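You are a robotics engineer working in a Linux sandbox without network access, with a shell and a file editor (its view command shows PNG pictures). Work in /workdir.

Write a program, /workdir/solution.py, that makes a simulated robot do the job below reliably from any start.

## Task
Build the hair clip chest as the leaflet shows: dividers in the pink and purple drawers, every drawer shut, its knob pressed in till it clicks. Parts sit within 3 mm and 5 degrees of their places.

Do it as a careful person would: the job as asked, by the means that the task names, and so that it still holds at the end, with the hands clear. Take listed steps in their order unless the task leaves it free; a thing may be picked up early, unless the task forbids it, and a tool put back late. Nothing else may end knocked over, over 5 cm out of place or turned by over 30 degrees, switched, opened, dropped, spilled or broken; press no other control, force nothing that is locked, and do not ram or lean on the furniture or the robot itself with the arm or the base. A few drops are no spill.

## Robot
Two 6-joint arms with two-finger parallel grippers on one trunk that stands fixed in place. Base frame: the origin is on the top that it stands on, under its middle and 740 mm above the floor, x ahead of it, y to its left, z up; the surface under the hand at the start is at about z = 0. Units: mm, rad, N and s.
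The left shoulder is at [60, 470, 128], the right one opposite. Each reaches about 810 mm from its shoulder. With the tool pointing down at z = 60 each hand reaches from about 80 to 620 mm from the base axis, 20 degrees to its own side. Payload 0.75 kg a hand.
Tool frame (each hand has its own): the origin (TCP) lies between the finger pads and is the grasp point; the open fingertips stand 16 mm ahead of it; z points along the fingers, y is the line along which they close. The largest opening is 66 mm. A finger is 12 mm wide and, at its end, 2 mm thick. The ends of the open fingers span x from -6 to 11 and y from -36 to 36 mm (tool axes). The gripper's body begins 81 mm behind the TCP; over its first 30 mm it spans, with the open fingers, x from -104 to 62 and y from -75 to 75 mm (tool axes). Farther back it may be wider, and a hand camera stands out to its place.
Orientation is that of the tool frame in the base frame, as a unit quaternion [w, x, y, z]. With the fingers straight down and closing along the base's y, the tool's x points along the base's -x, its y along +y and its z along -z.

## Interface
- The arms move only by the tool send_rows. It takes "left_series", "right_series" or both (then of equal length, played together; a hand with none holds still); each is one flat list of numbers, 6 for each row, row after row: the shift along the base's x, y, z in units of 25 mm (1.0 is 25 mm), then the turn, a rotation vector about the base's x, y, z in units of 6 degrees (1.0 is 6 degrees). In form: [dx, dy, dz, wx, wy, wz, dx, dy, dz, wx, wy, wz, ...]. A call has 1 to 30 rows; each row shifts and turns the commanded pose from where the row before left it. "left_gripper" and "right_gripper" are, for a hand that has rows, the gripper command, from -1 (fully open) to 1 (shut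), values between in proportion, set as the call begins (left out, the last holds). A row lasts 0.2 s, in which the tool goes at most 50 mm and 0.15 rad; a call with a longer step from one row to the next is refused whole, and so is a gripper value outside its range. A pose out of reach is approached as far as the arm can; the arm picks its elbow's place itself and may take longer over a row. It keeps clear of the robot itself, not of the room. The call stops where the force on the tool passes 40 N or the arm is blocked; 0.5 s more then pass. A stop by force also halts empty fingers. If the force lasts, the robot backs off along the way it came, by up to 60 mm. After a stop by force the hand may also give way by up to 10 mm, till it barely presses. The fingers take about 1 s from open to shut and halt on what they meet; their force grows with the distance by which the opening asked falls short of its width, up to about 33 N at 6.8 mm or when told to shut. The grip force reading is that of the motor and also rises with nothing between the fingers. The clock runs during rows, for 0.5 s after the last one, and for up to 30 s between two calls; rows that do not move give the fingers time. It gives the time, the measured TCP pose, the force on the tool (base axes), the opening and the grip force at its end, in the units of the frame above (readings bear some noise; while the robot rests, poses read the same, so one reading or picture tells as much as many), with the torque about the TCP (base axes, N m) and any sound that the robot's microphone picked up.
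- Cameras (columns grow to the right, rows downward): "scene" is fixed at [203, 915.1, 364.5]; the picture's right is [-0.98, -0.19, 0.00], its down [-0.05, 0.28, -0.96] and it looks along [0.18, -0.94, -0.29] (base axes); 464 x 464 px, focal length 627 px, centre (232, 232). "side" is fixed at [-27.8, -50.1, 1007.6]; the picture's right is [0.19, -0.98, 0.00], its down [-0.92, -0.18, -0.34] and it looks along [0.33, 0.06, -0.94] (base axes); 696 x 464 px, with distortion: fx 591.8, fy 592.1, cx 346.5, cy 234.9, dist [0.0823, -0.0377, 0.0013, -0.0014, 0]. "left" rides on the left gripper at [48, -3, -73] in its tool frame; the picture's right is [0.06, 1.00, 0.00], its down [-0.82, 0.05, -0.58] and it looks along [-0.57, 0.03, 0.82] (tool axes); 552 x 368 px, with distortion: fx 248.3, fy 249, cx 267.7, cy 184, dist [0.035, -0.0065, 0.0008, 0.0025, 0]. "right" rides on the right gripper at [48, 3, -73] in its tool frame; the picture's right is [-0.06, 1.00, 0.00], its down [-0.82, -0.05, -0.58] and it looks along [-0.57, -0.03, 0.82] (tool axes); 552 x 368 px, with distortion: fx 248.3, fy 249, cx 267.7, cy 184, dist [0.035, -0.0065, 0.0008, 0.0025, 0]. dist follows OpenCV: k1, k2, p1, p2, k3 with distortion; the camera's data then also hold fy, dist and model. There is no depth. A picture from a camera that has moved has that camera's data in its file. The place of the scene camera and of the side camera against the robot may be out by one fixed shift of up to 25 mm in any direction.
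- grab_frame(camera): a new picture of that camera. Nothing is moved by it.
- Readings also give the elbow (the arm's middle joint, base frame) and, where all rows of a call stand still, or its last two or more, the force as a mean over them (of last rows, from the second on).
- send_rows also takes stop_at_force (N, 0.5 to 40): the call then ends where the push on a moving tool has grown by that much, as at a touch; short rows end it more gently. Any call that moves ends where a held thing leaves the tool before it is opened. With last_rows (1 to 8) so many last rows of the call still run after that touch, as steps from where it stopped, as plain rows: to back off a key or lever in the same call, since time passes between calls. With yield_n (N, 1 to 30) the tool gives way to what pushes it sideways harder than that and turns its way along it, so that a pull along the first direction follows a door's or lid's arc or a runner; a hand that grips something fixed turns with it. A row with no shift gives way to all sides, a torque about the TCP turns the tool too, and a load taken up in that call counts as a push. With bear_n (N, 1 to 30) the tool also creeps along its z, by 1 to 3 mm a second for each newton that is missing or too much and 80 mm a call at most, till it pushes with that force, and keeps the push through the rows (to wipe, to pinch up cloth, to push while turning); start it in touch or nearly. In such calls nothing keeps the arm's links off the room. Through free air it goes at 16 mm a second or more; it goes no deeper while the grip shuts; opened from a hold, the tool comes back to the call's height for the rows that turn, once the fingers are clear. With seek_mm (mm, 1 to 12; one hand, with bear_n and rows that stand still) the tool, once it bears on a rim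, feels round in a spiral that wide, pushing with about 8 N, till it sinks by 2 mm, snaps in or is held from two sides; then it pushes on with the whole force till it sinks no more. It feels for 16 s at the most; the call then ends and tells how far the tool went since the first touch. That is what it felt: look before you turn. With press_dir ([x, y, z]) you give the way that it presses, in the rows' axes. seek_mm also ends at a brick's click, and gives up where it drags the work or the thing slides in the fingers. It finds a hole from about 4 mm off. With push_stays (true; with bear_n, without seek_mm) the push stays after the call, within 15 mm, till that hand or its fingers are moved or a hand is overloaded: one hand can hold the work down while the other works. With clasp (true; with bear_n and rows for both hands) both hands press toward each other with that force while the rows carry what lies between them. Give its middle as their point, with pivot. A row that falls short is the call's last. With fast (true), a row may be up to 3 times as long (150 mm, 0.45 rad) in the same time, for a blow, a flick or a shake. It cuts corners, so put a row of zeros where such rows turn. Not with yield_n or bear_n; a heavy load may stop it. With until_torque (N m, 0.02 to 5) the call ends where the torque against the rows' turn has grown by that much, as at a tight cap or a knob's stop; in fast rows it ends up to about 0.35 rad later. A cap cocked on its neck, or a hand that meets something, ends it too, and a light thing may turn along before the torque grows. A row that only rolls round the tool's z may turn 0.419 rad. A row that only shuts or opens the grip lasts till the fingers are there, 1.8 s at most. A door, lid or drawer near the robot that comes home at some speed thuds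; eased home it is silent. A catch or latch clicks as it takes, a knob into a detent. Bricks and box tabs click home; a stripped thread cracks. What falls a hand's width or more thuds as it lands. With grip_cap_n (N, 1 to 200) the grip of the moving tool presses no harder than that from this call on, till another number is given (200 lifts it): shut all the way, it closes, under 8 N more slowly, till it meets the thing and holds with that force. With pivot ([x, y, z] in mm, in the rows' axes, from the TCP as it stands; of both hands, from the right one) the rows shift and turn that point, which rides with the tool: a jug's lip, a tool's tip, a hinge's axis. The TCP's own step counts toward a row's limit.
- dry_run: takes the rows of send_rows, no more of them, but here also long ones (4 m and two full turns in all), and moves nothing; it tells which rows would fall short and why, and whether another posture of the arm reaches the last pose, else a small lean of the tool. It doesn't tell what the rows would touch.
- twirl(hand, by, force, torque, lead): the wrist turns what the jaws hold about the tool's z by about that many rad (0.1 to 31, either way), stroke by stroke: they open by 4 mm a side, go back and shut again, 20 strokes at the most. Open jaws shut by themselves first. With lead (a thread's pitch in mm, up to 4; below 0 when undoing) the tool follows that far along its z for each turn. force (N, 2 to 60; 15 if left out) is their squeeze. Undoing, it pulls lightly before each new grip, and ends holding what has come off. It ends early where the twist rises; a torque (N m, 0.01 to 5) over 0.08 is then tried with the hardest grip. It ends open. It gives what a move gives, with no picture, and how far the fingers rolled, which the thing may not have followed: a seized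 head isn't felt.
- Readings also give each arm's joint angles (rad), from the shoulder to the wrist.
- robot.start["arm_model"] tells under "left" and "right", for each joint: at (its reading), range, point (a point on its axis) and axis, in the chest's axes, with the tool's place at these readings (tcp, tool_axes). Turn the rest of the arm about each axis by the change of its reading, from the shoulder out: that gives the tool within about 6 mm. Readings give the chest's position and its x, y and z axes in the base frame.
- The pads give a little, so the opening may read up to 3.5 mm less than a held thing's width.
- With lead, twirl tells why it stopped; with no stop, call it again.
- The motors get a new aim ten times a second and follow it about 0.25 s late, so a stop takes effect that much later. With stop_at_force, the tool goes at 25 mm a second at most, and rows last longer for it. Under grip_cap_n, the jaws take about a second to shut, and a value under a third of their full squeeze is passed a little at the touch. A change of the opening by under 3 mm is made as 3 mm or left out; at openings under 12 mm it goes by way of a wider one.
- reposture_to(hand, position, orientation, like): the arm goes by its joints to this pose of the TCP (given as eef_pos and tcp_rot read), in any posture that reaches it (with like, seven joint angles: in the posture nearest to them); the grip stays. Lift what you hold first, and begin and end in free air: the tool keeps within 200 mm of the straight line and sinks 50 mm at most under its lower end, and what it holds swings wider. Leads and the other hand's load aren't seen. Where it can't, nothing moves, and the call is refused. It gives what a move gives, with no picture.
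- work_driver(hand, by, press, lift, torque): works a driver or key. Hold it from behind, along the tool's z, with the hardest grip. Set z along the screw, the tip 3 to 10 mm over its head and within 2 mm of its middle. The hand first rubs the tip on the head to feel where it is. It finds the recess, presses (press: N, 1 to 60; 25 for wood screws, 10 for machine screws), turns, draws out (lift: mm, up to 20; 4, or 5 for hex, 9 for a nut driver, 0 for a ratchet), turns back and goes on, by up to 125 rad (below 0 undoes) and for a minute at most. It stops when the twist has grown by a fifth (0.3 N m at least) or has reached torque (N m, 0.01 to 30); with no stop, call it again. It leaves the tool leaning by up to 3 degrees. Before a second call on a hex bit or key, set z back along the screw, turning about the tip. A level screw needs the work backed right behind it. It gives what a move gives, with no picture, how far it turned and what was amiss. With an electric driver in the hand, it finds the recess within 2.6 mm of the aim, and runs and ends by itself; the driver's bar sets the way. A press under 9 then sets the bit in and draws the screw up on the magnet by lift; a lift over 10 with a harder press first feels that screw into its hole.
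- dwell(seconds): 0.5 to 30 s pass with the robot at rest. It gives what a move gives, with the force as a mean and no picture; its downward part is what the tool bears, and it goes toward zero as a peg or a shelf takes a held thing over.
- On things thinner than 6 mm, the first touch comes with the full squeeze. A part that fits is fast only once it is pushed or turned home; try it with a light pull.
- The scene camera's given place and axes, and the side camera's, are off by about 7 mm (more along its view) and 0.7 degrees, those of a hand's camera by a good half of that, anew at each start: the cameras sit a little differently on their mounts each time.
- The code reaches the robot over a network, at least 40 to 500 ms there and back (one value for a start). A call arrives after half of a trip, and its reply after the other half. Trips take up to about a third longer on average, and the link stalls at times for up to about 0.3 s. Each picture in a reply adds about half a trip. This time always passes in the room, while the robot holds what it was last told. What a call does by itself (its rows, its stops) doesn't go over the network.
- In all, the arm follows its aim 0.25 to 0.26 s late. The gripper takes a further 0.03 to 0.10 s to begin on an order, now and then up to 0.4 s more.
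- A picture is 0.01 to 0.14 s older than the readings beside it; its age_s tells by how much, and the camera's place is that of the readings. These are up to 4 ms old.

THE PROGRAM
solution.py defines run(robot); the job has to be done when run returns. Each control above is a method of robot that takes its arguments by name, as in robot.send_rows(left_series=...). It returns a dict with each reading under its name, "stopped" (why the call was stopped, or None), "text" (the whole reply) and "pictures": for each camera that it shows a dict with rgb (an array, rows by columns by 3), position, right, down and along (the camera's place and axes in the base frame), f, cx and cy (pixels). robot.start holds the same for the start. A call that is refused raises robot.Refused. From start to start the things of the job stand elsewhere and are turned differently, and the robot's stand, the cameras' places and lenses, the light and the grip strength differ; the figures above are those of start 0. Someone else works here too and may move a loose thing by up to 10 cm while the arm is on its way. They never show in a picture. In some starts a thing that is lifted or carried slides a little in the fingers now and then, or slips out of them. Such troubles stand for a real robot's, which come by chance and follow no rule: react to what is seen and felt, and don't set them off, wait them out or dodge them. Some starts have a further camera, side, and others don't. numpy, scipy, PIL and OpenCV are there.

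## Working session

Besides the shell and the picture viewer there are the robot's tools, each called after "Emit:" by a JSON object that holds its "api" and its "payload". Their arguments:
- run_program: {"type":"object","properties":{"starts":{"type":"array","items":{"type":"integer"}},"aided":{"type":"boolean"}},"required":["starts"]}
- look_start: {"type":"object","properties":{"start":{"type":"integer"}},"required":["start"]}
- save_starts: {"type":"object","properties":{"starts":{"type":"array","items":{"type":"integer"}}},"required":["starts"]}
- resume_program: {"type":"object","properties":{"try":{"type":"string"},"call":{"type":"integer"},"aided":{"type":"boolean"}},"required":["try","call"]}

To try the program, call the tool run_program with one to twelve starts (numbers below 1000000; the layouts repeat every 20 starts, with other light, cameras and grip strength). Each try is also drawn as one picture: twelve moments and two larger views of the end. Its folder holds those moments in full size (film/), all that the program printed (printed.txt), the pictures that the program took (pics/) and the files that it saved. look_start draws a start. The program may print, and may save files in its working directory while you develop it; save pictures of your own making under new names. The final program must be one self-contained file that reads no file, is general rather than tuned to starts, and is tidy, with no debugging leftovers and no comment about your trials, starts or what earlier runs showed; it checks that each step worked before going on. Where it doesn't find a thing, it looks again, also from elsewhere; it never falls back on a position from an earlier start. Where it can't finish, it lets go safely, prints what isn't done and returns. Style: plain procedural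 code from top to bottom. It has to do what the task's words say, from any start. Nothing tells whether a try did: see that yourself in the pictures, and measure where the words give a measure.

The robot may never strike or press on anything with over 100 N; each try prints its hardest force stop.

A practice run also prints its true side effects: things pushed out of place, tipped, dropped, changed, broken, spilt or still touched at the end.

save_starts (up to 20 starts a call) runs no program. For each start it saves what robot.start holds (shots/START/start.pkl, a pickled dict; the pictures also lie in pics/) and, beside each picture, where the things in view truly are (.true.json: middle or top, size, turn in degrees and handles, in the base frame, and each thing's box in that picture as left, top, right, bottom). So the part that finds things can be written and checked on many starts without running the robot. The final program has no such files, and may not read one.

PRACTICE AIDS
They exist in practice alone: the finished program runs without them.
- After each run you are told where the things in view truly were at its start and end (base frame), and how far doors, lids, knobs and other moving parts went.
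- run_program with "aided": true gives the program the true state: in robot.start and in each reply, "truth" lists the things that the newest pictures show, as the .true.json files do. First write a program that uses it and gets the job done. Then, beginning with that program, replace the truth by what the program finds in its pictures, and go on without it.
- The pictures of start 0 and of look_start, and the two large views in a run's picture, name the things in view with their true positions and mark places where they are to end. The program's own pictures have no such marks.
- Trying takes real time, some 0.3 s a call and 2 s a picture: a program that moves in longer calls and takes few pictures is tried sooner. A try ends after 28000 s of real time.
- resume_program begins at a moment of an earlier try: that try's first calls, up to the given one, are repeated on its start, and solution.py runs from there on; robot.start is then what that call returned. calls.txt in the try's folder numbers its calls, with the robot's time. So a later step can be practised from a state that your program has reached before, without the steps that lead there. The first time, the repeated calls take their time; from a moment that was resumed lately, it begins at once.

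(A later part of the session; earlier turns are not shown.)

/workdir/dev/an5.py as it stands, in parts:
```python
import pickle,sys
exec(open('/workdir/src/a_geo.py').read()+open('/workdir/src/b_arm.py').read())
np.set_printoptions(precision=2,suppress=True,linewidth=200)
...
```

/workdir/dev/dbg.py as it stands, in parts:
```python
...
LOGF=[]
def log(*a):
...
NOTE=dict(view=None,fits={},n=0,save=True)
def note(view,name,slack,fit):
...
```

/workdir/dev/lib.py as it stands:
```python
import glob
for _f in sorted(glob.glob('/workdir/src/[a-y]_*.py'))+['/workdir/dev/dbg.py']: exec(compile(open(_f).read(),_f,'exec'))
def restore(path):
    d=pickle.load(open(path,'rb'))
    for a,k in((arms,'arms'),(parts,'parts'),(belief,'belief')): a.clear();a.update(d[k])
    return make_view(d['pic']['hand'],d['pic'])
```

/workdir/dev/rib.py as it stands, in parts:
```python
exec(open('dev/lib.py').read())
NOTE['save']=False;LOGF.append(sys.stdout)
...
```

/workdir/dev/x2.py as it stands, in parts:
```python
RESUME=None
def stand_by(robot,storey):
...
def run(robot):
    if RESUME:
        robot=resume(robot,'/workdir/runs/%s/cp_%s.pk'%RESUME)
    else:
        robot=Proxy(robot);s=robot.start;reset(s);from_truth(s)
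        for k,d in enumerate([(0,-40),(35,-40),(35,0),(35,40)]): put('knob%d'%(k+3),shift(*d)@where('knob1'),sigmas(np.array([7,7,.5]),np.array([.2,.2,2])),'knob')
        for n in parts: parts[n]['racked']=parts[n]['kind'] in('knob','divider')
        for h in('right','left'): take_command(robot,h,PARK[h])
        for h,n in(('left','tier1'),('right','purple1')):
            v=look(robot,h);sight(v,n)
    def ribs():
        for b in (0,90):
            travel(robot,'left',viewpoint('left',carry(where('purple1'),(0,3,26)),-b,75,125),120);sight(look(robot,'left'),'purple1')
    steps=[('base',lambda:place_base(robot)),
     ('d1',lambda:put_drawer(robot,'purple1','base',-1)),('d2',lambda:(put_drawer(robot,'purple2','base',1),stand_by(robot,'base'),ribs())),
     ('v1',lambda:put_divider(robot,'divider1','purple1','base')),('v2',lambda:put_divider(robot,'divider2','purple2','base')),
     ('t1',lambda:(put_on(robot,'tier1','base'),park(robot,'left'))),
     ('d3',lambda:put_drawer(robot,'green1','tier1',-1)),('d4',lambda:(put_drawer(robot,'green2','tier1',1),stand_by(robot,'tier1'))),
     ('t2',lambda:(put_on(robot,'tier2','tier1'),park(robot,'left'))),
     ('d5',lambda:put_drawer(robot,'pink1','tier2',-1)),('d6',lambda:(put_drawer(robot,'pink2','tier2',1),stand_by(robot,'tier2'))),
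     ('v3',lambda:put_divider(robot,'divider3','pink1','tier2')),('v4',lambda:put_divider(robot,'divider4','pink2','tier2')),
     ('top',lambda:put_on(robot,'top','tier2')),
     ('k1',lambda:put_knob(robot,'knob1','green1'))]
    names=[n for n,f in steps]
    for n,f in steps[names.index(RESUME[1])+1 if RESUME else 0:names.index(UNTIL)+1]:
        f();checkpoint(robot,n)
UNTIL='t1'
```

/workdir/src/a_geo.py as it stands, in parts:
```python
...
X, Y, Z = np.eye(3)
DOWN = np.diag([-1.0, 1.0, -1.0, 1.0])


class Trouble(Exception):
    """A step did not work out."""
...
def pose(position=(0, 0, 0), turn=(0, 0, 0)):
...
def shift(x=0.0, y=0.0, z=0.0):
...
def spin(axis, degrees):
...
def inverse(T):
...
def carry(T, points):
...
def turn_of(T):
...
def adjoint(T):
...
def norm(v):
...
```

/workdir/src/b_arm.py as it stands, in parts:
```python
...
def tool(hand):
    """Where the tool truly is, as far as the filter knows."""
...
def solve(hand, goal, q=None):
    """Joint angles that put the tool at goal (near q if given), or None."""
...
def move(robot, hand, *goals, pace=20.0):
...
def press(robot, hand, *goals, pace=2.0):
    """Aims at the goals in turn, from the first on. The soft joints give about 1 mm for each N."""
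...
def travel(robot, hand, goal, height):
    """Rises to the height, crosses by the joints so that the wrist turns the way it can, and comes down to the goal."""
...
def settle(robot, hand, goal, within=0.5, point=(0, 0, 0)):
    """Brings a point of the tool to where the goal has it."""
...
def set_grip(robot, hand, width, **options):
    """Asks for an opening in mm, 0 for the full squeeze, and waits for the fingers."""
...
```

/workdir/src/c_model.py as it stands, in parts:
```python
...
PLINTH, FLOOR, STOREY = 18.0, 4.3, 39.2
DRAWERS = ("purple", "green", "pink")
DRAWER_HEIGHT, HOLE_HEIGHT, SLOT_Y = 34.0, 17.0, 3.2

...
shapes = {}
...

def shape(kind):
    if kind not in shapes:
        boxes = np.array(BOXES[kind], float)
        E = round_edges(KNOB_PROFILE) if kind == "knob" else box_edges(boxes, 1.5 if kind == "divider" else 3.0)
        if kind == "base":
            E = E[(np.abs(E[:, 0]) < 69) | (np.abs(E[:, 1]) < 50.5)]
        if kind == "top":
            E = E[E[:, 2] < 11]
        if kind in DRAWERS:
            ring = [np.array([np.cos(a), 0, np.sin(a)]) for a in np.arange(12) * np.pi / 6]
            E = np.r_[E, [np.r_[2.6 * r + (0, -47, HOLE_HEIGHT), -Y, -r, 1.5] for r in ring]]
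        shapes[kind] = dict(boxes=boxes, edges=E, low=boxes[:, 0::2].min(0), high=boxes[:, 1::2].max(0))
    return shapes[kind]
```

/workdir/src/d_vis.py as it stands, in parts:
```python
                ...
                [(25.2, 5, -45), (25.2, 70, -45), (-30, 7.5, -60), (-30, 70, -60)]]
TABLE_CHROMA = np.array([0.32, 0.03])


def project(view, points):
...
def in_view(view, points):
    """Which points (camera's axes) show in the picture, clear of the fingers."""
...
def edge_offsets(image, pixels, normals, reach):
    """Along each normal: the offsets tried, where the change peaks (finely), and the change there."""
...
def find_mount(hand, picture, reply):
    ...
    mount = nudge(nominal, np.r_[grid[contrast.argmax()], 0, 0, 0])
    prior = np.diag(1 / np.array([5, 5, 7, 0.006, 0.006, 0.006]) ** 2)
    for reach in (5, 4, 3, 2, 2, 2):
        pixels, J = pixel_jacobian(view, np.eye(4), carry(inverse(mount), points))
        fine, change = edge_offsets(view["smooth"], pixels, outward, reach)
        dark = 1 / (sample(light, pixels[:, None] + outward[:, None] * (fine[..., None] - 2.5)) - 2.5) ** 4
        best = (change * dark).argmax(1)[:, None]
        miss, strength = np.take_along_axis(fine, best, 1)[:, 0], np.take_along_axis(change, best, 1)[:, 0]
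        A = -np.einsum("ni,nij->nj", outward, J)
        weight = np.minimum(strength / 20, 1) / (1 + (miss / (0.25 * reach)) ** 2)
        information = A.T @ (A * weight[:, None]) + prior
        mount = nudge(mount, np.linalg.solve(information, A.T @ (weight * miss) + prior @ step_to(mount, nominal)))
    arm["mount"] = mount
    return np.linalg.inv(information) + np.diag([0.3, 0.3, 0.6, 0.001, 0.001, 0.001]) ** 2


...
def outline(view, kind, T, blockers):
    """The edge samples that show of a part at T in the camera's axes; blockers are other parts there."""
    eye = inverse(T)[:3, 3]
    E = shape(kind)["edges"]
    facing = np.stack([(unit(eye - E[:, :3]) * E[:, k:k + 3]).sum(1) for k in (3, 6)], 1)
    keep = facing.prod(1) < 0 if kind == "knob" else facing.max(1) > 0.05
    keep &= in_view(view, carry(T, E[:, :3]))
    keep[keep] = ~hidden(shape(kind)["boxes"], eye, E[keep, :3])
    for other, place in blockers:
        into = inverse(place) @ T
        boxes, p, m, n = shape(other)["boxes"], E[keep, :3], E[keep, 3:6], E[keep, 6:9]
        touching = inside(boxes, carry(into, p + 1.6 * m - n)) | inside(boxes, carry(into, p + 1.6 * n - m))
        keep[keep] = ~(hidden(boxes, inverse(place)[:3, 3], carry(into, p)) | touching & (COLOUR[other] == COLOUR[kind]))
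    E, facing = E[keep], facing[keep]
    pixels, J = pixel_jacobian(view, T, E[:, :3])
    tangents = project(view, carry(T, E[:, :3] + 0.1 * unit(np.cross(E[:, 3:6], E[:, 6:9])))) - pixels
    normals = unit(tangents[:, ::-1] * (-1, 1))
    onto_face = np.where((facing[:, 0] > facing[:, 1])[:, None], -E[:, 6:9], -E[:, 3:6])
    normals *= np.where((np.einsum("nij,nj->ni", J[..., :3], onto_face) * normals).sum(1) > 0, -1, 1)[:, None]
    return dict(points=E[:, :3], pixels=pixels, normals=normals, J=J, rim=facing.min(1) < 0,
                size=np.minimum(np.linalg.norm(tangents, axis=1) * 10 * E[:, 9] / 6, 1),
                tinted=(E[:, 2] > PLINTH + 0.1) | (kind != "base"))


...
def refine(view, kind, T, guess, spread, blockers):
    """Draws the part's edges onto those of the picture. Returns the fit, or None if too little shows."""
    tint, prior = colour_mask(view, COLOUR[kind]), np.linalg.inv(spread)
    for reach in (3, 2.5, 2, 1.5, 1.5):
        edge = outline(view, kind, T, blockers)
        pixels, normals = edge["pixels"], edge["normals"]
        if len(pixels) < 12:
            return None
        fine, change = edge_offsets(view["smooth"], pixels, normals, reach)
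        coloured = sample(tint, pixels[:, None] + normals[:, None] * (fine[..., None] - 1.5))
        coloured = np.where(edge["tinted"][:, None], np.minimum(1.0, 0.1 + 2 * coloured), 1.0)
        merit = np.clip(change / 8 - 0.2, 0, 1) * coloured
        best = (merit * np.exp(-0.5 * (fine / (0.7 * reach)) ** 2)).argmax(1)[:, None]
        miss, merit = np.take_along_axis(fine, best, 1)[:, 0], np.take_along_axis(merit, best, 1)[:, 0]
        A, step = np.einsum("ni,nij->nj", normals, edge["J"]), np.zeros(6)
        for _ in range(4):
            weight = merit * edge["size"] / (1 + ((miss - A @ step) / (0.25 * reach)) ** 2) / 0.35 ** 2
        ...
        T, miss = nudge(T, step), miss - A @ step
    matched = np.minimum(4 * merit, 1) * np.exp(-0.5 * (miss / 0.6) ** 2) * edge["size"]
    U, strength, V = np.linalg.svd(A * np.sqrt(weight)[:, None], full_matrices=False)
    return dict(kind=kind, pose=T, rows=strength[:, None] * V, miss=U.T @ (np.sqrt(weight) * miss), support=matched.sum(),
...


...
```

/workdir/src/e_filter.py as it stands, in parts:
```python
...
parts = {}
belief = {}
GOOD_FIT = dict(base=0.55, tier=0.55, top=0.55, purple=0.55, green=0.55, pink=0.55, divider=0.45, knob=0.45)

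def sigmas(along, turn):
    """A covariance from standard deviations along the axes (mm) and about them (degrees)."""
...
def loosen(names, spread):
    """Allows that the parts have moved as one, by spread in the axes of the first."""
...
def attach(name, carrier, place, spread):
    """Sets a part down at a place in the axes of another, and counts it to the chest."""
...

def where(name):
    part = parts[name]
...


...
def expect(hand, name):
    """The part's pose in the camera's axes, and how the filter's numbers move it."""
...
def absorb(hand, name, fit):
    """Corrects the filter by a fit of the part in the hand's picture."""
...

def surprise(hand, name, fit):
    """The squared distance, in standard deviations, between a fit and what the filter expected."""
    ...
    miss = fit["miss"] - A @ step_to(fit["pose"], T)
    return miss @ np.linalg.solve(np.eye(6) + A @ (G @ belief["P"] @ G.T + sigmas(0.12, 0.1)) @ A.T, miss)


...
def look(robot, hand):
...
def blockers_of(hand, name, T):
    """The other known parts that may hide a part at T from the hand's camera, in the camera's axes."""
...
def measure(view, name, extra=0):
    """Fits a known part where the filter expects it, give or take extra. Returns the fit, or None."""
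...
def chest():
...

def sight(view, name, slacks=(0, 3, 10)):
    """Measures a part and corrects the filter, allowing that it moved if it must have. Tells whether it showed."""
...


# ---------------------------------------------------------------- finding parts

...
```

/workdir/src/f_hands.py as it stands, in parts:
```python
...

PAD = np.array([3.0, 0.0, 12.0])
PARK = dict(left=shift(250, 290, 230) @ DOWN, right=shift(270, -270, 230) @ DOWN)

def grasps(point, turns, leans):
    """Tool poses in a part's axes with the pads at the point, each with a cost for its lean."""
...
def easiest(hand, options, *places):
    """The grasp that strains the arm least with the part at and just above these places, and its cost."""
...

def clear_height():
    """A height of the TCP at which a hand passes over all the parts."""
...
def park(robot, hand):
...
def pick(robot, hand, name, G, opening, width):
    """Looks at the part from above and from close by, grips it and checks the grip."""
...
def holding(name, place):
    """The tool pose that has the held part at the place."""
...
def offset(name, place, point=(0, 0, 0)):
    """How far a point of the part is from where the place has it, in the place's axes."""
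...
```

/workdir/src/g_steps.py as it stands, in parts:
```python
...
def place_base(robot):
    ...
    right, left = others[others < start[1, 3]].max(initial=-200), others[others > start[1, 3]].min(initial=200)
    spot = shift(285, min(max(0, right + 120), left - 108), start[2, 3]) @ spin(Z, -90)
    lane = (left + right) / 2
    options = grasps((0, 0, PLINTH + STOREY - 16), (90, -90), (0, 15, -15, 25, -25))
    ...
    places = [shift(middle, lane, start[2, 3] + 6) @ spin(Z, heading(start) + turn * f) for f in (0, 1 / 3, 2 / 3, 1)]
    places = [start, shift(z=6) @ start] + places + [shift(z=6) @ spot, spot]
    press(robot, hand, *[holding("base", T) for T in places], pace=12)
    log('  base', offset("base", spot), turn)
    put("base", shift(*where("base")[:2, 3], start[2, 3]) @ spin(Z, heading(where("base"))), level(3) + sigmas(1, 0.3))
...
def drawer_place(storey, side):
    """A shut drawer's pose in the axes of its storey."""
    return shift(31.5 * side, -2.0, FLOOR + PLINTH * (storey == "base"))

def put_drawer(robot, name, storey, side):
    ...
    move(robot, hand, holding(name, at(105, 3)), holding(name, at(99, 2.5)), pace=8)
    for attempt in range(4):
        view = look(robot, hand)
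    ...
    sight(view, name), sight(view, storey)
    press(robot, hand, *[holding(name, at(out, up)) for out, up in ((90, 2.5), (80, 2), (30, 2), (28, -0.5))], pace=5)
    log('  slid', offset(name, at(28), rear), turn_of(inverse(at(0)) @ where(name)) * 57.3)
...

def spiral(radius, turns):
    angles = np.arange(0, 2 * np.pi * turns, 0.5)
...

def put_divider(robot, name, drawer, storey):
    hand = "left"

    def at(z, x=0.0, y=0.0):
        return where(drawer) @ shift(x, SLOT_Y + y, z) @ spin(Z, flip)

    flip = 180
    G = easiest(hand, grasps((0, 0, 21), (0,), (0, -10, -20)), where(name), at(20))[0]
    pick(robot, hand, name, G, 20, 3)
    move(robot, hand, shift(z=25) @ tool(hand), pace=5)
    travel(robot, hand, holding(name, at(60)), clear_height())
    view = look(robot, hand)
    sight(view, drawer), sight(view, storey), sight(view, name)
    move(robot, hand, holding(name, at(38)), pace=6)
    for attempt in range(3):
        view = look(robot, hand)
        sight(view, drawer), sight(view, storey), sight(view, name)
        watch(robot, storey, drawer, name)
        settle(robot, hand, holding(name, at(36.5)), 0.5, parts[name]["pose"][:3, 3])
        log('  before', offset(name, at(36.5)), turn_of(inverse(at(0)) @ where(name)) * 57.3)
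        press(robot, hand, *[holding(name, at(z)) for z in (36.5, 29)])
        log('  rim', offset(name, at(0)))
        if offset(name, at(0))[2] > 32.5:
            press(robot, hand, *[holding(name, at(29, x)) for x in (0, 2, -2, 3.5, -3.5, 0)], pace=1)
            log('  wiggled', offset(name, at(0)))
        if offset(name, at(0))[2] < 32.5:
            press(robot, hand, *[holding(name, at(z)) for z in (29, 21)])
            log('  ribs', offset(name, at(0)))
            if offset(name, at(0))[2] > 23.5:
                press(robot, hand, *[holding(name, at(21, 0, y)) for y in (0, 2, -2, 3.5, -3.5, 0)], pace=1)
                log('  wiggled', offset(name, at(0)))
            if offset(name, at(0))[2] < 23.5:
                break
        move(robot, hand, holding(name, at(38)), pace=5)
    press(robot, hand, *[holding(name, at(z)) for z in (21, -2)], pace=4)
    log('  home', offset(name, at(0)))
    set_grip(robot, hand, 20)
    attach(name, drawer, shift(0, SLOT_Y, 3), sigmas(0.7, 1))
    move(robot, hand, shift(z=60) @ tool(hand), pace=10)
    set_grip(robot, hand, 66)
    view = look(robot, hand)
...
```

View /workdir/v/a.jpg

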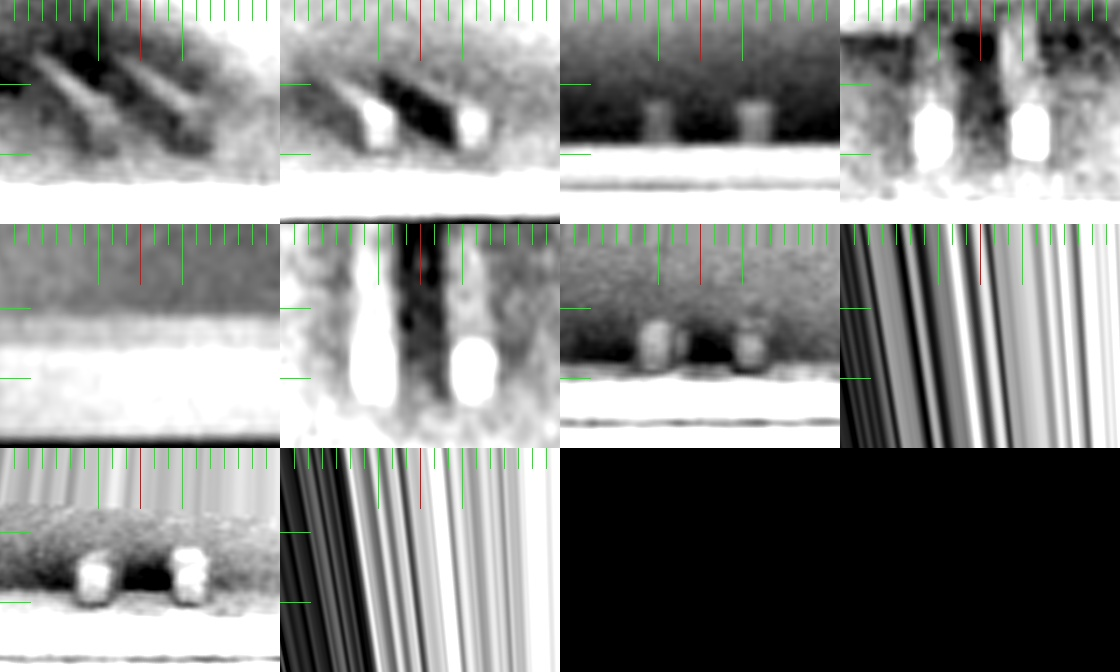

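```bash
cd /workdir; python3 - <<'E'
s=open('src/e_filter.py').read()
a=s.index('def sight(');b=s.index('# ---------------------------------------------------------------- finding')
s=s[:a]+'''def slip(name, slack):
    """The spread of a held part that slides and turns between the pads."""
    A = adjoint(inverse(parts[name]["pose"]) @ pose(PAD))
    return A @ sigmas(np.array([0.6, 0.1, 0.6]) * slack, np.array([0.6, 2.0, 0.3]) * slack) @ A.T


def sight(view, name, slacks=(0, 3, 9)):
    """Measures a part and corrects the filter, allowing that it moved if it must have. Tells whether it showed."""
    hand, part = view["hand"], parts[name]
    play = (lambda slack: slip(name, slack)) if part["hand"] else level
    best, merit = None, GOOD_FIT[part["kind"]]
    for slack in slacks:
        fit = measure(view, name, play(slack))
        note(view, name, slack, fit)
        if fit and fit["support"] > 8 and surprise(hand, name, fit, play(slack + 1)) < 35:
            doubt = 0.12 * (surprise(hand, name, fit) > 35)
            if fit["quality"] - doubt > merit:
                best, merit = fit, fit["quality"] - doubt
        if merit > GOOD_FIT[part["kind"]] + 0.15:
            break
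    if best and surprise(hand, name, best) > 22:
        slack = next(slack for slack in (1, 2, 4, 8, 16) if slack == 16 or surprise(hand, name, best, play(slack)) < 12)
        loosen([name] + [other for other in chest() if other != name and part["built"]], play(2 * slack))
        log('    moved', name, slack)
    if best:
        absorb(hand, name, best)
    return best is not None


'''+s[b:]
s=s.replace("def surprise(hand, name, fit):","def surprise(hand, name, fit, extra=0):").replace('G.T + sigmas(0.12, 0.1)) @ A.T, miss)','G.T + sigmas(0.15, 0.12) + extra) @ A.T, miss)')
s=s.replace("GOOD_FIT = dict(base=0.55, tier=0.55,","GOOD_FIT = dict(base=0.5, tier=0.5,")
open('src/e_filter.py','w').write(s)
s=open('src/f_hands.py').read()
s=s.replace("PAD = np.array([3.0, 0.0, 12.0])\n","")
open('src/f_hands.py','w').write(s)
s=open('src/a_geo.py').read()
s=s.replace("DOWN = np.diag([-1.0, 1.0, -1.0, 1.0])\n","DOWN = np.diag([-1.0, 1.0, -1.0, 1.0])\nPAD = np.array([3.0, 0.0, 12.0])\n")
open('src/a_geo.py','w').write(s)
s=open('src/c_model.py').read()
s=s.replace("34.0, 17.0, 3.2","34.0, 17.0, 3.15")
open('src/c_model.py','w').write(s)
s=open('src/g_steps.py').read()
import re
s=re.sub(r"\n +watch\(robot, [a-z]+, [a-z, ]+\)","",s)
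open('src/g_steps.py','w').write(s)
s=open('dev/x2.py').read()
s=s.replace("RESUME=None","RESUME=('015_start0','d2')").replace("stand_by(robot,'tier1')","park(robot,'right')").replace("stand_by(robot,'tier2')","park(robot,'right')").replace("stand_by(robot,'base'),ribs()","park(robot,'right')")
s=s.replace("    def ribs():","    if RESUME and RESUME[1]=='d2': park(robot,'right')\n    def ribs():")
open('dev/x2.py','w').write(s)
E
dev/mk.sh x2
```

```text
(no output)
```

Emit:
{"api": "resume_program", "payload": {"try": "015_start0", "call": 76}}

```text
start 0: the program ran to its end; ended at 382 s after 113 calls; force stops 0; side effects: none; picture: runs/016_start0/film.png
truly, at the start (base frame, mm): clip chest base middle [416.0, 26.0, 32.0], turned 11.0 degrees; chest tier middle [307.0, 385.0, 27.0], turned -90.0 degrees; chest tier middle [439.0, 385.0, 27.0], turned -90.0 degrees; chest top middle [454.0, 228.0, 22.0], turned -90.0 degrees; purple chest drawer middle [428.0, -230.0, 21.0], turned -90.0 degrees; white drawer divider middle [366.0, 283.0, 19.0], turned 0.0 degrees; purple chest drawer middle [308.0, -144.0, 21.0], turned -90.0 degrees; white drawer divider middle [366.0, 248.0, 19.0], turned 0.0 degrees; green chest drawer middle [308.0, -316.0, 21.0], turned -90.0 degrees; green chest drawer middle [428.0, -144.0, 21.0], turned -90.0 degrees; pink chest drawer middle [308.0, -230.0, 21.0], turned -90.0 degrees; white drawer divider middle [366.0, 213.0, 19.0], turned 0.0 degrees; pink chest drawer middle [428.0, -316.0, 21.0], turned -90.0 degrees; white drawer divider middle [366.0, 178.0, 19.0], turned 0.0 degrees; drawer knob middle [275.0, 270.0, 16.0], turned 90.0 degrees; drawer knob middle [275.0, 230.0, 16.0], turned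 90.0 degrees
truly, at the end (base frame, mm): clip chest base middle [296.0, 10.0, 32.0], turned -87.0 degrees; chest tier middle [297.0, 10.0, 80.0], turned -88.0 degrees; chest tier middle [439.0, 385.0, 27.0], turned -90.0 degrees; chest top middle [454.0, 228.0, 22.0], turned -90.0 degrees; purple chest drawer middle [295.0, -22.0, 39.0], turned -87.0 degrees; white drawer divider middle [366.0, 283.0, 19.0], turned 0.0 degrees; purple chest drawer middle [293.0, 41.0, 39.0], turned -87.0 degrees; white drawer divider middle [366.0, 248.0, 19.0], turned 0.0 degrees; green chest drawer middle [308.0, -316.0, 21.0], turned -90.0 degrees; green chest drawer middle [428.0, -144.0, 21.0], turned -90.0 degrees; pink chest drawer middle [308.0, -230.0, 21.0], turned -90.0 degrees; pink chest drawer middle [428.0, -316.0, 21.0], turned -90.0 degrees; white drawer divider middle [296.0, 41.0, 28.0], turned 168.0 degrees; drawer knob middle [275.0, 270.0, 16.0], turned 90.0 degrees; drawer knob middle [275.0, 230.0, 16.0], turned 90.0 degrees; drawer knob middle [275.0, 190.0, 16.0], turned 90.0 degrees
```

```bash
cd /workdir; cat runs/016*/out.txt
```

```text
    [80 l] divider1 s0 q0.84 n28 chi3 [-2.7   2.32  0.85 -0.05 -0.03 -0.22]
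    [83 l] divider1 s0 q0.83 n34 chi10 [ 0.28 -0.33  1.62 -0.1   0.03  0.29]
  pick miss [-0.43  0.5  -0.17 -0.06  0.04  0.01]
  width 1.8
    [89 l] purple1 s0 q0.85 n102 chi6 [-1.49 -0.5   0.82 -0.27  0.1  -0.12]
    [89 l] base s0 q0.87 n106 chi4 [ 0.21  0.44 -0.19 -0.34  0.14  0.03]
    [89 l] divider1 s0 q0.64 n19 chi3 [-1.73  0.15  0.81  0.55  1.86  0.24]
    [91 l] purple1 s0 q0.74 n107 chi1 [ 0.04 -0.17 -0.39 -0.08  0.03 -0.04]
    [91 l] base s0 q0.90 n104 chi19 [ 0.2   0.03 -0.36 -0.71  0.01  0.05]
    [91 l] divider1 s0 q0.64 n19 chi4 [-0.88  0.03  0.97 -0.11  0.98  0.2 ]
  before [ 0.   -0.75 -0.34] [ 0.01  0.11 -0.12]
  rim [-1.06 -0.51 33.63]
  wiggled [-0.71 -0.17 33.69]
    [100 l] purple1 s0 q0.71 n102 chi1 [ 0.17 -0.25  0.12 -0.1   0.01 -0.06]
    [100 l] base s0 q0.89 n101 chi38 [-0.3   0.33 -1.12 -0.56 -0.03  0.05]
    [100 l] base s3 q0.90 n102 chi39 [-0.32  0.45 -1.25 -0.46 -0.02  0.04]
    [100 l] base s9 q0.90 n102 chi39 [-0.32  0.46 -1.26 -0.46 -0.02  0.04]
    [100 l] divider1 s0 q0.64 n19 chi6 [-0.84  0.03  0.96 -0.04  0.64  0.06]
  before [-0.21 -0.27  0.2 ] [-0.15  0.47  0.08]
  rim [-0.85 -0.53 33.8 ]
  wiggled [-0.92 -0.79 33.67]
    [108 l] purple1 s0 q0.71 n99 chi0 [ 0.01 -0.1  -0.1  -0.   -0.01 -0.05]
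    [108 l] base s0 q0.90 n102 chi30 [-0.2   0.24 -0.89 -0.61 -0.1   0.1 ]
    moved base 16
    [108 l] divider1 s0 q0.66 n19 chi2 [-0.58  0.03  0.46  0.    0.43  0.06]
  before [-0.07  0.12  0.3 ] [ 0.01  0.26 -0.08]
  rim [-1.34 -0.61 32.26]
  ribs [-3.36 -0.71 29.26]
  wiggled [-3.32 -0.36 28.96]
  home [-4.69 -1.05 21.83]
    [119 l] purple1 s0 q0.88 n152 chi15 [-0.08  0.03  0.24  0.25  0.62 -0.01]
    [119 l] base s0 q0.80 n132 chi27 [-0.91  0.23  0.64  0.05  0.03  0.21]
    moved base 1
    [119 l] divider1 s0 q0.74 n21 chi8 [-0.14  0.4   0.64 -0.35 -0.14  0.37]
  end [-0.12  3.51  3.32]
== v1 at call 119 t=238 cpu=2
    [122 l] divider2 s0 q0.90 n30 chi3 [-2.52  1.26  0.18 -0.01  0.06 -0.01]
    [125 l] divider2 s0 q0.93 n38 chi2 [ 0.13  0.21 -0.38  0.02  0.21 -0.06]
  pick miss [-0.11  0.07  0.03 -0.17  0.07 -0.07]
  width 1.8
    [130 l] purple2 s0 q0.78 n119 chi4 [-0.17 -1.97 -0.73 -0.19 -0.1  -0.2 ]
    [130 l] base s0 q0.71 n110 chi12 [ 0.17  0.86  0.22 -0.42  0.12 -0.05]
    [130 l] divider2 s0 q0.69 n21 chi24 [-0.61  0.15  5.28  0.45 -0.53  0.32]
    moved divider2 4
    [132 l] purple2 s0 q0.74 n100 chi1 [ 0.08 -0.41 -0.01 -0.04  0.03 -0.11]
    [132 l] base s0 q0.69 n88 chi2 [ 0.27 -0.15  0.09 -0.08 -0.04 -0.07]
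    [132 l] divider2 s0 q0.67 n20 chi2 [ 0.12  0.01  0.29  0.1   0.03 -0.15]
  before [-0.05  0.09  1.19] [-0.2   0.3   0.23]
  rim [-2.33 -0.16 33.98]
  wiggled [-2.24  0.79 31.05]
  ribs [-3.5   0.73 28.35]
  wiggled [-3.48  0.92 28.06]
    [143 l] purple2 s0 q0.76 n103 chi4 [-0.49 -0.09 -0.27  0.05 -0.05 -0.03]
    [143 l] base s0 q0.73 n89 chi3 [ 0.17 -0.2   0.29 -0.07 -0.08 -0.04]
    [143 l] divider2 s0 q0.50 n15 chi4 [ 0.14  0.07 -0.68  0.26  0.04 -0.  ]
    [143 l] divider2 s3 q0.58 n17 chi114 [ 1.12 -0.03 -0.84 -0.05 -6.52  0.07]
    [143 l] divider2 s9 q0.54 n15 chi529 [ 3.51 -0.89 -1.27  1.03  0.53 -3.51]
  before [0.56 0.07 0.75] [ 0.18 -0.36 -0.19]
  rim [-0.74 -1.01 28.57]
  ribs [-2.39 -1.13 25.16]
  wiggled [-1.32  0.29 25.54]
    [153 l] purple2 s0 q0.77 n105 chi4 [-0.33  0.06  0.31  0.11 -0.03 -0.11]
    [153 l] base s0 q0.80 n98 chi36 [-0.66  0.03 -0.58 -0.67  0.44  0.22]
    moved base 16
    [153 l] divider2 s0 q0.42 n12 chi5 [ 0.19 -0.   -0.56  0.1  -0.   -0.04]
    [153 l] divider2 s3 q0.58 n16 chi124 [  2.88  -0.02  -0.69  -0.11 -10.27   0.11]
    [153 l] divider2 s9 q0.66 n19 chi48 [ 10.2   -0.06   6.09  -0.1  -30.69  -0.17]
    moved divider2 8
  before [ 0.51 -0.09 -0.84] [ 0.2  -0.25  0.56]
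  rim [-0.5   0.19 33.34]
  wiggled [-0.14  0.33 27.64]
  ribs [-1.07  0.3  21.37]
  home [-2.07  0.4   9.9 ]
    [166 l] purple2 s0 q0.79 n101 chi13 [ 3.1  -1.33 -0.11 -0.04 -0.33 -0.4 ]
    [166 l] base s0 q0.85 n222 chi17 [-0.16  0.7   0.51  0.48 -0.09  0.2 ]
    [166 l] divider2 s0 q0.95 n28 chi2 [ 0.26  0.04 -0.16 -0.1   0.36  0.1 ]
  end [0.26 3.2  2.9 ]
== v2 at call 166 t=336 cpu=4
    [169 l] tier1 s0 q0.91 n175 chi11 [-0.16 -0.78  0.92 -0.37 -0.37 -0.18]
    [172 l] tier1 s0 q0.82 n139 chi4 [-0.09 -0.52 -0.02 -0.2  -0.09 -0.18]
  pick miss [-0.19  0.35  0.21 -0.13  0.18 -0.1 ]
  width 5.2
    [177 l] tier1 s0 q0.80 n94 chi0 [-0.04  0.16  0.41 -0.11 -0.15 -0.14]
    [177 l] base s0 none 
    [177 l] base s3 none 
    [177 l] base s9 none 
    [179 l] tier1 s0 q0.83 n95 chi22 [ 0.36  0.29  0.07  0.31 -0.55  0.13]
  before [-0.34  0.    0.32] [-0.01  0.14 -0.  ]
  pressed [ 0.38 -0.22  0.12]
  home [ 0.88  0.13 -0.04] [ 0.33 -0.82 -0.12]
    [188 l] tier1 s0 q0.93 n175 chi1 [ 0.27 -0.14  0.61 -0.02 -0.15 -0.39]
  end [ 0.01 -0.02  0.16] [-0.03 -0.07 -0.32]
== t1 at call 189 t=382 cpu=5
```

```bash
cd /workdir; cat > dev/zoom.py <<'E'
import sys,glob,cv2,numpy as np
d=glob.glob('/workdir/runs/%s*'%sys.argv[1])[0]
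x0,y0,x1,y1,k,cols=[float(v) for v in sys.argv[2].split(',')]
ims=[cv2.resize(cv2.imread('%s/%04d.jpg'%(d,int(n)))[int(y0*1.5):int(y1*1.5),int(x0*1.5):int(x1*1.5)],None,fx=k/1.5,fy=k/1.5,interpolation=cv2.INTER_CUBIC) for n in sys.argv[3:]]
for im,n in zip(ims,sys.argv[3:]): cv2.putText(im,n,(5,20),0,.6,(255,255,255),2)
cols=int(cols);ims+=[ims[0]*0]*(-len(ims)%cols)
cv2.imwrite('/workdir/v/a.jpg',np.vstack([np.hstack(ims[i:i+cols]) for i in range(0,len(ims),cols)]))
E
python3 dev/zoom.py 016 220,20,320,240,2.6,5 83 89 91 100 108 125 130 132 143 153
```

```text
(no output)
```

View /workdir/v/a.jpg

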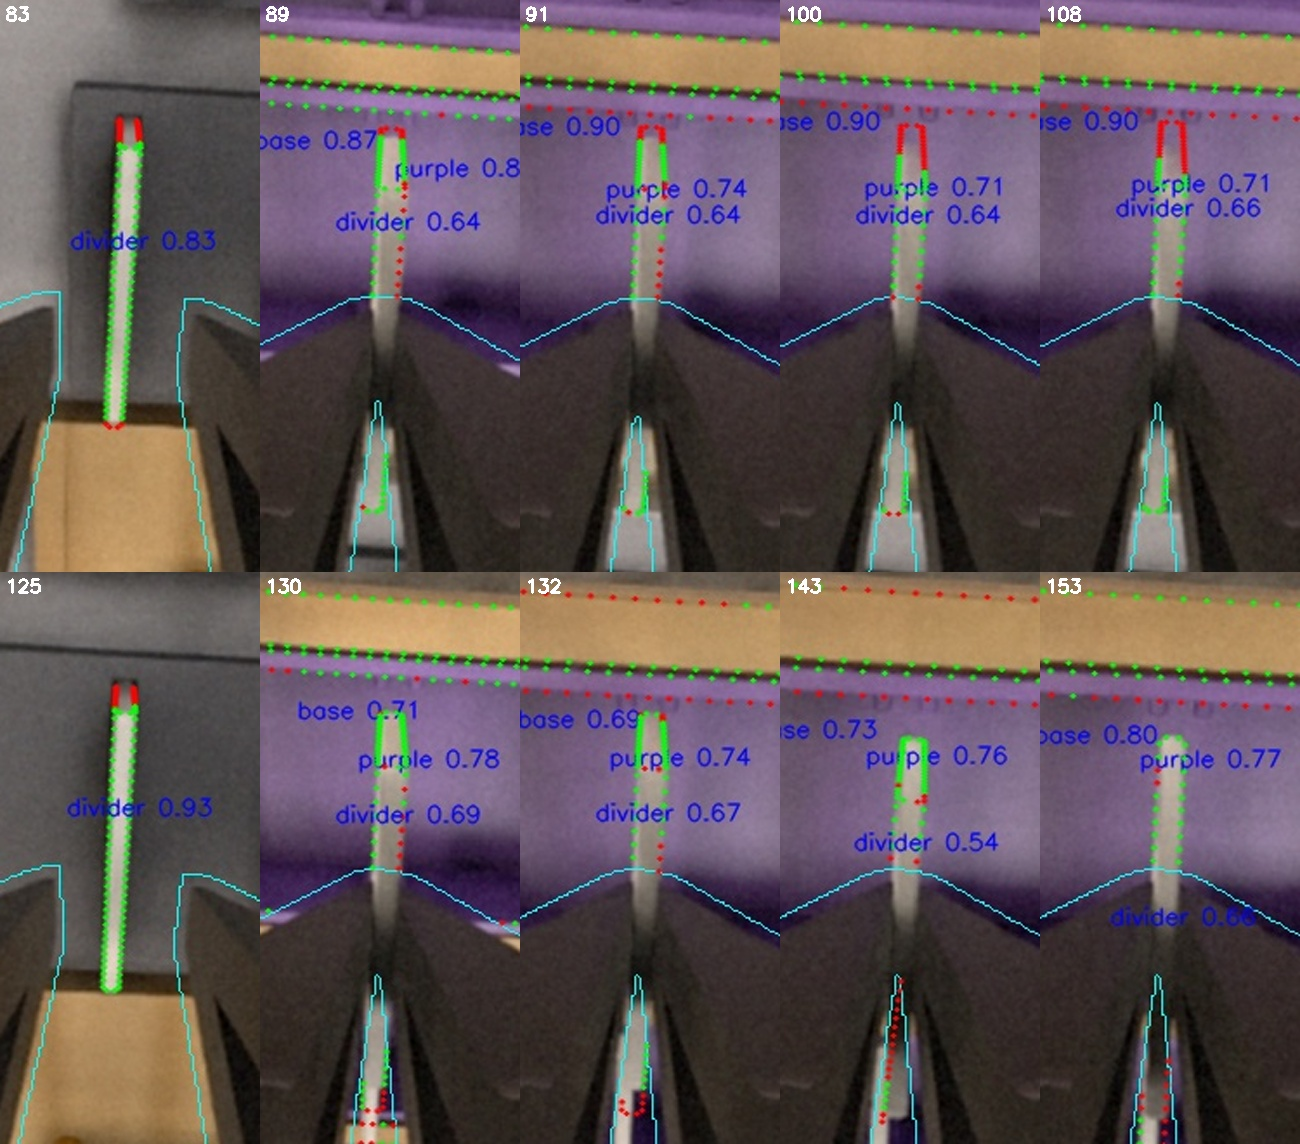

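```bash
cd /workdir; cat > dev/bund.py <<'E'
exec(open('dev/lib.py').read())
NOTE['save']=False;LOGF.append(open('/dev/null','w'))
import collections
kinds=sys.argv[1].split(',');files=sum([sorted(glob.glob('runs/%s*/0*.pkl'%r)) for r in sys.argv[2:]],[])
files=[f for f in files if not('015_' in f and int(f[-8:-4])>90)]
index={};blocks=[]
for fn in files:
    v=restore(fn);h=v['hand']
    for name,p in parts.items():
        if p['kind'] not in kinds: continue
        T=expect(h,name)[0];E0=shape(p['kind'])['edges']
        if norm(T[:3,3])>230 or in_view(v,carry(T,E0[:,:3])).mean()<.25: continue
        f=measure(v,name,sigmas(1,.6))
        if not f or f['quality']<.62 or f['support']<40: continue
        T=f['pose'];e=outline(v,p['kind'],T,blockers_of(h,name,T))
        fine,ch=edge_offsets(v['smooth'],e['pixels'],e['normals'],2)
        mer=np.clip(ch/8-.2,0,1);b=(mer*np.exp(-.5*(fine/1.2)**2)).argmax(1)[:,None]
        miss=np.take_along_axis(fine,b,1)[:,0];w=np.take_along_axis(mer,b,1)[:,0]*e['size']/(1+(miss/.8)**2)
        A=np.einsum('ni,nij->nj',e['normals'],e['J']);rows=[]
        look_up={tuple(r[:3].round(3)):r for r in E0}
        for k,pt in enumerate(e['points']):
            r=look_up[tuple(pt.round(3))];m,n=r[3:6],r[6:9];z0=PLINTH*(p['kind']=='base')
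            def face(m):
                a=int(np.abs(m).argmax());val=pt[a]-(z0 if a==2 else 0)
                return 'xyz'[a]+'%g'%round(abs(val) if a==0 else val,1)
            if abs(np.abs(n).max()-1)>1e-3 or abs(pt[0])<3 and abs(pt[1]+47)<.1 and abs(pt[2]-17)<3:
                rows.append([('hole z',A[k,2]),('hole r',A[k,:3]@-n)]);continue
            key=' '.join(sorted([face(m),face(n)]))
            rows.append([(key+' >'+face(d),A[k,:3]@d) for d in(m,n)])
        for r in rows:
            for key,_ in r: index.setdefault(key,len(index))
        blocks.append((A,rows,miss,w))
N=len(index);H=np.eye(N)/.4**2;g=np.zeros(N);tot=np.zeros(N)
for A,rows,miss,w in blocks:
    B=np.zeros((len(A),N))
    for k,r in enumerate(rows):
        for key,val in r: B[k,index[key]]+=val
    w=w/.35**2/12;W=w[:,None];S=np.linalg.inv(A.T@(A*W)+np.diag([1e-2]*3+[10]*3))
    C=A.T@(B*W);H+=B.T@(B*W)-C.T@S@C;g+=B.T@(w*miss)-C.T@S@(A.T@(w*miss))
x=np.linalg.solve(H,g);sd=np.sqrt(np.diag(np.linalg.inv(H)))
print(len(blocks),'views (outward offsets, mm)')
out=collections.defaultdict(list)
for k in sorted(index): out[k.split(' >')[0]].append('%s %+.2f(%.2f)'%(k.split('>')[-1],x[index[k]],sd[index[k]]))
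for k,vv in out.items():
    if any(float(t[-5:-1])<.25 for t in vv): print('%-14s'%k,'  '.join(vv))
E
python3 dev/bund.py base,tier 013 015 016 & python3 dev/bund.py purple,pink,green 013 015 016 > /tmp/b.txt; wait; cat /tmp/b.txt
```

```text
30 views (outward offsets, mm)
x3 y-50        x3 -0.13(0.11)  y-50 -0.09(0.28)
x3 z39.2       x3 -0.06(0.02)  z39.2 +0.09(0.21)
x60 y-50       x60 -0.18(0.21)  y-50 -0.08(0.18)
x60 z39.2      x60 -0.19(0.15)  z39.2 +0.02(0.20)
x68 y-50       x68 -0.07(0.22)  y-50 -0.06(0.25)
x68 z39.2      x68 +0.02(0.16)  z39.2 +0.05(0.20)
x78 z0         x78 -0.11(0.21)  z0 -0.07(0.32)
y-50 z39.2     y-50 +0.01(0.17)  z39.2 +0.09(0.22)
y-50 z4.3      y-50 +0.09(0.17)  z4.3 +0.13(0.25)
y-59 z0        y-59 -0.08(0.17)  z0 -0.10(0.25)
y44.8 z39.2    y44.8 -0.12(0.22)  z39.2 -0.11(0.21)
y50 z39.2      y50 -0.18(0.23)  z39.2 +0.01(0.22)
43 views (outward offsets, mm)
hole r         hole r -0.11(0.12)
x25 z34        x25 -0.14(0.08)  z34 -0.07(0.20)
x28 y-47       x28 -0.15(0.11)  y-47 +0.07(0.14)
x28 y47        x28 -0.10(0.21)  y47 -0.02(0.32)
x28 z0         x28 -0.33(0.22)  z0 -0.14(0.37)
x28 z34        x28 -0.06(0.09)  z34 +0.15(0.20)
y-41 z34       y-41 -0.16(0.12)  z34 -0.09(0.21)
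y-47 z0        y-47 -0.08(0.16)  z0 +0.05(0.37)
y-47 z34       y-47 +0.10(0.13)  z34 -0.08(0.22)
y44 z34        y44 -0.36(0.23)  z34 -0.36(0.20)
y47 z34        y47 -0.10(0.24)  z34 +0.18(0.20)
```

```bash
cd /workdir; python3 - <<'E'
s=open('src/c_model.py').read()
s=s.replace('''        shapes[kind] = dict(boxes=boxes, edges=E,''','''        lines = np.c_[E[:, 3:9].round(), (E[:, :3] * E[:, 3:6]).sum(1).round(), (E[:, :3] * E[:, 6:9]).sum(1).round()]
        E = np.c_[E, np.unique(lines + 0.0, axis=0, return_inverse=True)[1].ravel()]
        shapes[kind] = dict(boxes=boxes, edges=E,''')
s=s.replace('''def shape(kind):
''','''def shape(kind):
    """A kind's boxes, edge samples (with a number for the line that each lies on) and bounds."""
''')
open('src/c_model.py','w').write(s)
s=open('src/d_vis.py').read()
s=s.replace('''rim=facing.min(1) < 0,
''','''rim=facing.min(1) < 0, line=E[:, 10].astype(int),
''')
s=s.replace('''coloured = np.where(edge["tinted"][:, None], np.minimum(1.0, 0.1 + 2 * coloured), 1.0)''','''coloured = np.where(edge["tinted"][:, None] & (kind != "divider"), np.minimum(1.0, 0.1 + 2 * coloured), 1.0)''')
s=s.replace('''    U, strength, V =''','''    weight /= 1 + np.bincount(edge["line"], weight)[edge["line"]] * (A[:, :3] ** 2).sum(1) * LINE_ERROR ** 2
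    U, strength, V =''')
s=s.replace("TABLE_CHROMA = np.array([0.32, 0.03])\n","TABLE_CHROMA = np.array([0.32, 0.03])\nLINE_ERROR = 0.1\n")
open('src/d_vis.py','w').write(s)
s=open('src/e_filter.py').read()
s=s.replace('''def where(name):''','''def respin(name, degrees):
    """Counts a symmetric part as turned about its own z."""
    part, P, A = parts[name], belief["P"], adjoint(spin(Z, -degrees))
    own = slice(part["slot"], part["slot"] + 6)
    P[own] = A @ P[own]
    P[:, own] = P[:, own] @ A.T
    part["pose"] = part["pose"] @ spin(Z, degrees)


def where(name):''')
s=s.replace("sigmas(0.12, 0.1)","sigmas(0.08, 0.06)").replace("sigmas(0.15, 0.12)","sigmas(0.12, 0.1)")
open('src/e_filter.py','w').write(s)

s=open('src/f_hands.py').read()
s=s.replace('''def clear_height():''','''def choose_grasp(hand, name, options, flips, *places):
    """The easiest grasp of a part that is to go to the places, if need be from another of its like sides."""
    choices = [easiest(hand, options, where(name) @ spin(Z, flip), *places) + (flip,) for flip in flips]
    G, cost, flip = min(choices, key=lambda choice: choice[1])
    if cost == np.inf:
        raise Trouble(name + " is out of reach")
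    respin(name, flip)
    return G


def clear_height():''')
s+='''

def sight_all(robot, hand, *names):
    view = look(robot, hand)
    return [sight(view, name) for name in names]


def work_in(robot, hand, name, at, way, others, point=(0, 0, 0), gap=2.5, push=5.5):
    """Lines the held part up before the mouth of its seat and pushes it a little way in.

    at() is its pose at the mouth and way the direction that leads in, in its own axes. Where it catches, it is
    drawn back and tried a little to the side.
    """
    sides = [axis for axis in (X, Y, Z) if abs(axis @ way) < 0.5]
    for a, b in ((0, 0), (0, 0), (1, 0), (-1, 0), (0, 1), (0, -1), (1, 1), (-1, -1), (1, -1), (-1, 1), (2, 0), (-2, 0), (0, 2), (0, -2)):
        aside = 0.7 * (a * sides[0] + b * sides[1])
        sight_all(robot, hand, *others, name)
        before, inside_ = (holding(name, at() @ pose(aside + depth * way)) for depth in (-gap, push))
        settle(robot, hand, before, 0.45, carry(parts[name]["pose"], point))
        log('  before', offset(name, at(), point), turn_of(inverse(at()) @ where(name)) * 57.3)
        press(robot, hand, before, inside_)
        log('  pressed', offset(name, at(), point))
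        if offset(name, at(), point) @ way > 2.2:
            return
        press(robot, hand, inside_, before, holding(name, at() @ pose(aside - (gap + 1.5) * way)), pace=3)
    raise Trouble(name + " does not go in")
'''
open('src/f_hands.py','w').write(s)

s=open('src/g_steps.py').read()
s=s.replace('''    spot = shift(285, min(max(0, right + 120), left - 108), start[2, 3]) @ spin(Z, -90)
''','''    y = min(max(0, right + 115), left - 113)
    spot = shift(285, y, start[2, 3]) @ spin(Z, -90 + 0.36 * min(y, 0))
''')
s=s.replace('''    places = [start, shift(z=6) @ start] + places + [shift(z=6) @ spot, spot]
    press(robot, hand, *[holding("base", T) for T in places], pace=12)
''','''    places = [start, shift(z=6) @ start] + places + [shift(z=6) @ spot]
    press(robot, hand, *[holding("base", T) for T in places], pace=12)
    beyond = pose(np.clip(spot[:3, 3] - where("base")[:3, 3], -15, 15) * (1, 1, 0)) @ places[-1]
    press(robot, hand, holding("base", places[-1]), holding("base", beyond), pace=5)
    press(robot, hand, holding("base", beyond), shift(z=start[2, 3] - where("base")[2, 3]) @ tool(hand), pace=5)
''')
s=s.replace("-2.0, FLOOR + PLINTH","-2.0, 4.0 + PLINTH")
a=s.index("    for attempt in range(4):");b=s.index("    press(robot, hand, *[holding(name, at(out, up))")
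s=s[:a]+'''    work_in(robot, hand, name, lambda: at(95, 2.5), Y, [storey], rear)
'''+s[b:]
a=s.index("def spiral(")
s=s[:a]+'''def put_divider(robot, name, drawer, storey):
    hand = "left"

    def at(z):
        return where(drawer) @ shift(0, SLOT_Y, z)

    G = choose_grasp(hand, name, grasps((0, 0, 25), (90,), (0, 10, 20, 30)), (0, 180), at(12))
    pick(robot, hand, name, G, 62, 49)
    move(robot, hand, shift(z=25) @ tool(hand), pace=5)
    travel(robot, hand, holding(name, at(52)), clear_height())
    sight_all(robot, hand, storey, drawer, name)
    move(robot, hand, holding(name, at(38)), pace=5)
    work_in(robot, hand, name, lambda: at(DRAWER_HEIGHT), -Z, [storey, drawer], push=4.5)
    work_in(robot, hand, name, lambda: at(26), -Z, [drawer])
    press(robot, hand, *[holding(name, at(z)) for z in (20.5, 16.5)])
    log('  in', offset(name, at(0)))
    set_grip(robot, hand, 62)
    attach(name, drawer, shift(0, SLOT_Y, 3), sigmas(0.7, 1))
    move(robot, hand, shift(z=15) @ tool(hand), pace=8)
    sight_all(robot, hand, storey, drawer, name)
    log('  end', offset(name, where(drawer)), turn_of(inverse(at(0)) @ where(name)) * 57.3)


def put_on(robot, name, storey):
    hand, kind = "left", parts[name]["kind"]
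    seat = shift(z=STOREY + PLINTH * (storey == "base"))

    def at(z):
        return where(storey) @ seat @ shift(z=z)

    if kind == "tier":
        G = choose_grasp(hand, name, grasps((0, 0, STOREY - 14), (90,), (0, 10, 20, 30)), (0,), at(0))
    else:
        G = choose_grasp(hand, name, grasps((0, 0, 30), (180,), (0, 10, 20, 30)), (0, 180), at(0))
    pick(robot, hand, name, G, 30, 6 if kind == "tier" else 12)
    move(robot, hand, shift(z=25) @ tool(hand), pace=6)
    travel(robot, hand, holding(name, at(25) @ (shift(y=70) if kind == "tier" else shift(x=75))), clear_height() + 10)
    sight_all(robot, hand, name, storey)
    move(robot, hand, holding(name, at(20)), holding(name, at(10)), pace=6)
    work_in(robot, hand, name, lambda: at(6), -Z, [])
    press(robot, hand, *[holding(name, at(z)) for z in (0.5, -10)], pace=3)
    log('  home', offset(name, at(0)), turn_of(inverse(at(0)) @ where(name)) * 57.3)
    press(robot, hand, *[holding(name, at(z)) for z in (-10, -1)], pace=4)
    set_grip(robot, hand, 30)
    attach(name, storey, seat, sigmas(0.5, 0.4))
    move(robot, hand, shift(z=50) @ tool(hand), pace=10)
    set_grip(robot, hand, 66)
    sight_all(robot, hand, name)
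    log('  end', offset(name, at(0)), turn_of(inverse(at(0)) @ where(name)) * 57.3)


def put_knob(robot, name, drawer):
    hand = "left"

    def at(out):
        return where(drawer) @ shift(0, -47 - out, HOLE_HEIGHT) @ spin(X, 90) @ spin(Z, -90)

    G = choose_grasp(hand, name, grasps((0, 0, 16), (0,), (45,)), range(0, 360, 45))
    pick(robot, hand, name, G, 30, 15)
    move(robot, hand, shift(z=25) @ tool(hand), pace=5)
    sight_all(robot, hand, name)
    travel(robot, hand, holding(name, at(45)), 150)
    sight_all(robot, hand, name, drawer)
    move(robot, hand, holding(name, at(5)), pace=6)
    work_in(robot, hand, name, lambda: at(0), -Z, [drawer])
    for depth in range(5, 30, 4):
        reply = press(robot, hand, *[holding(name, at(-out)) for out in (depth, depth + 4)])
        log('  push', depth + 4, offset(name, at(0)), reply["left_ft_force"])
        if "click" in reply["text"] or offset(name, at(0))[2] < -14:
            log(reply["text"])
            break
    sight_all(robot, hand, name, drawer)
    log('  seated', offset(name, at(0)))
    press(robot, hand, *[holding(name, at(-out)) for out in (depth + 4, 6)])
    set_grip(robot, hand, 30)
    attach(name, drawer, inverse(where(drawer)) @ at(-6), sigmas(1, 1))
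    move(robot, hand, tool(hand) @ shift(z=-60), pace=10)
    sight_all(robot, hand, drawer, name)
    log('  end', offset(name, at(0)))
'''
open('src/g_steps.py','w').write(s)
s=open('dev/x2.py').read()
s=s.replace("UNTIL='t1'","UNTIL='k1'")
open('dev/x2.py','w').write(s)
E
dev/mk.sh x2
```

```text
(no output)
```

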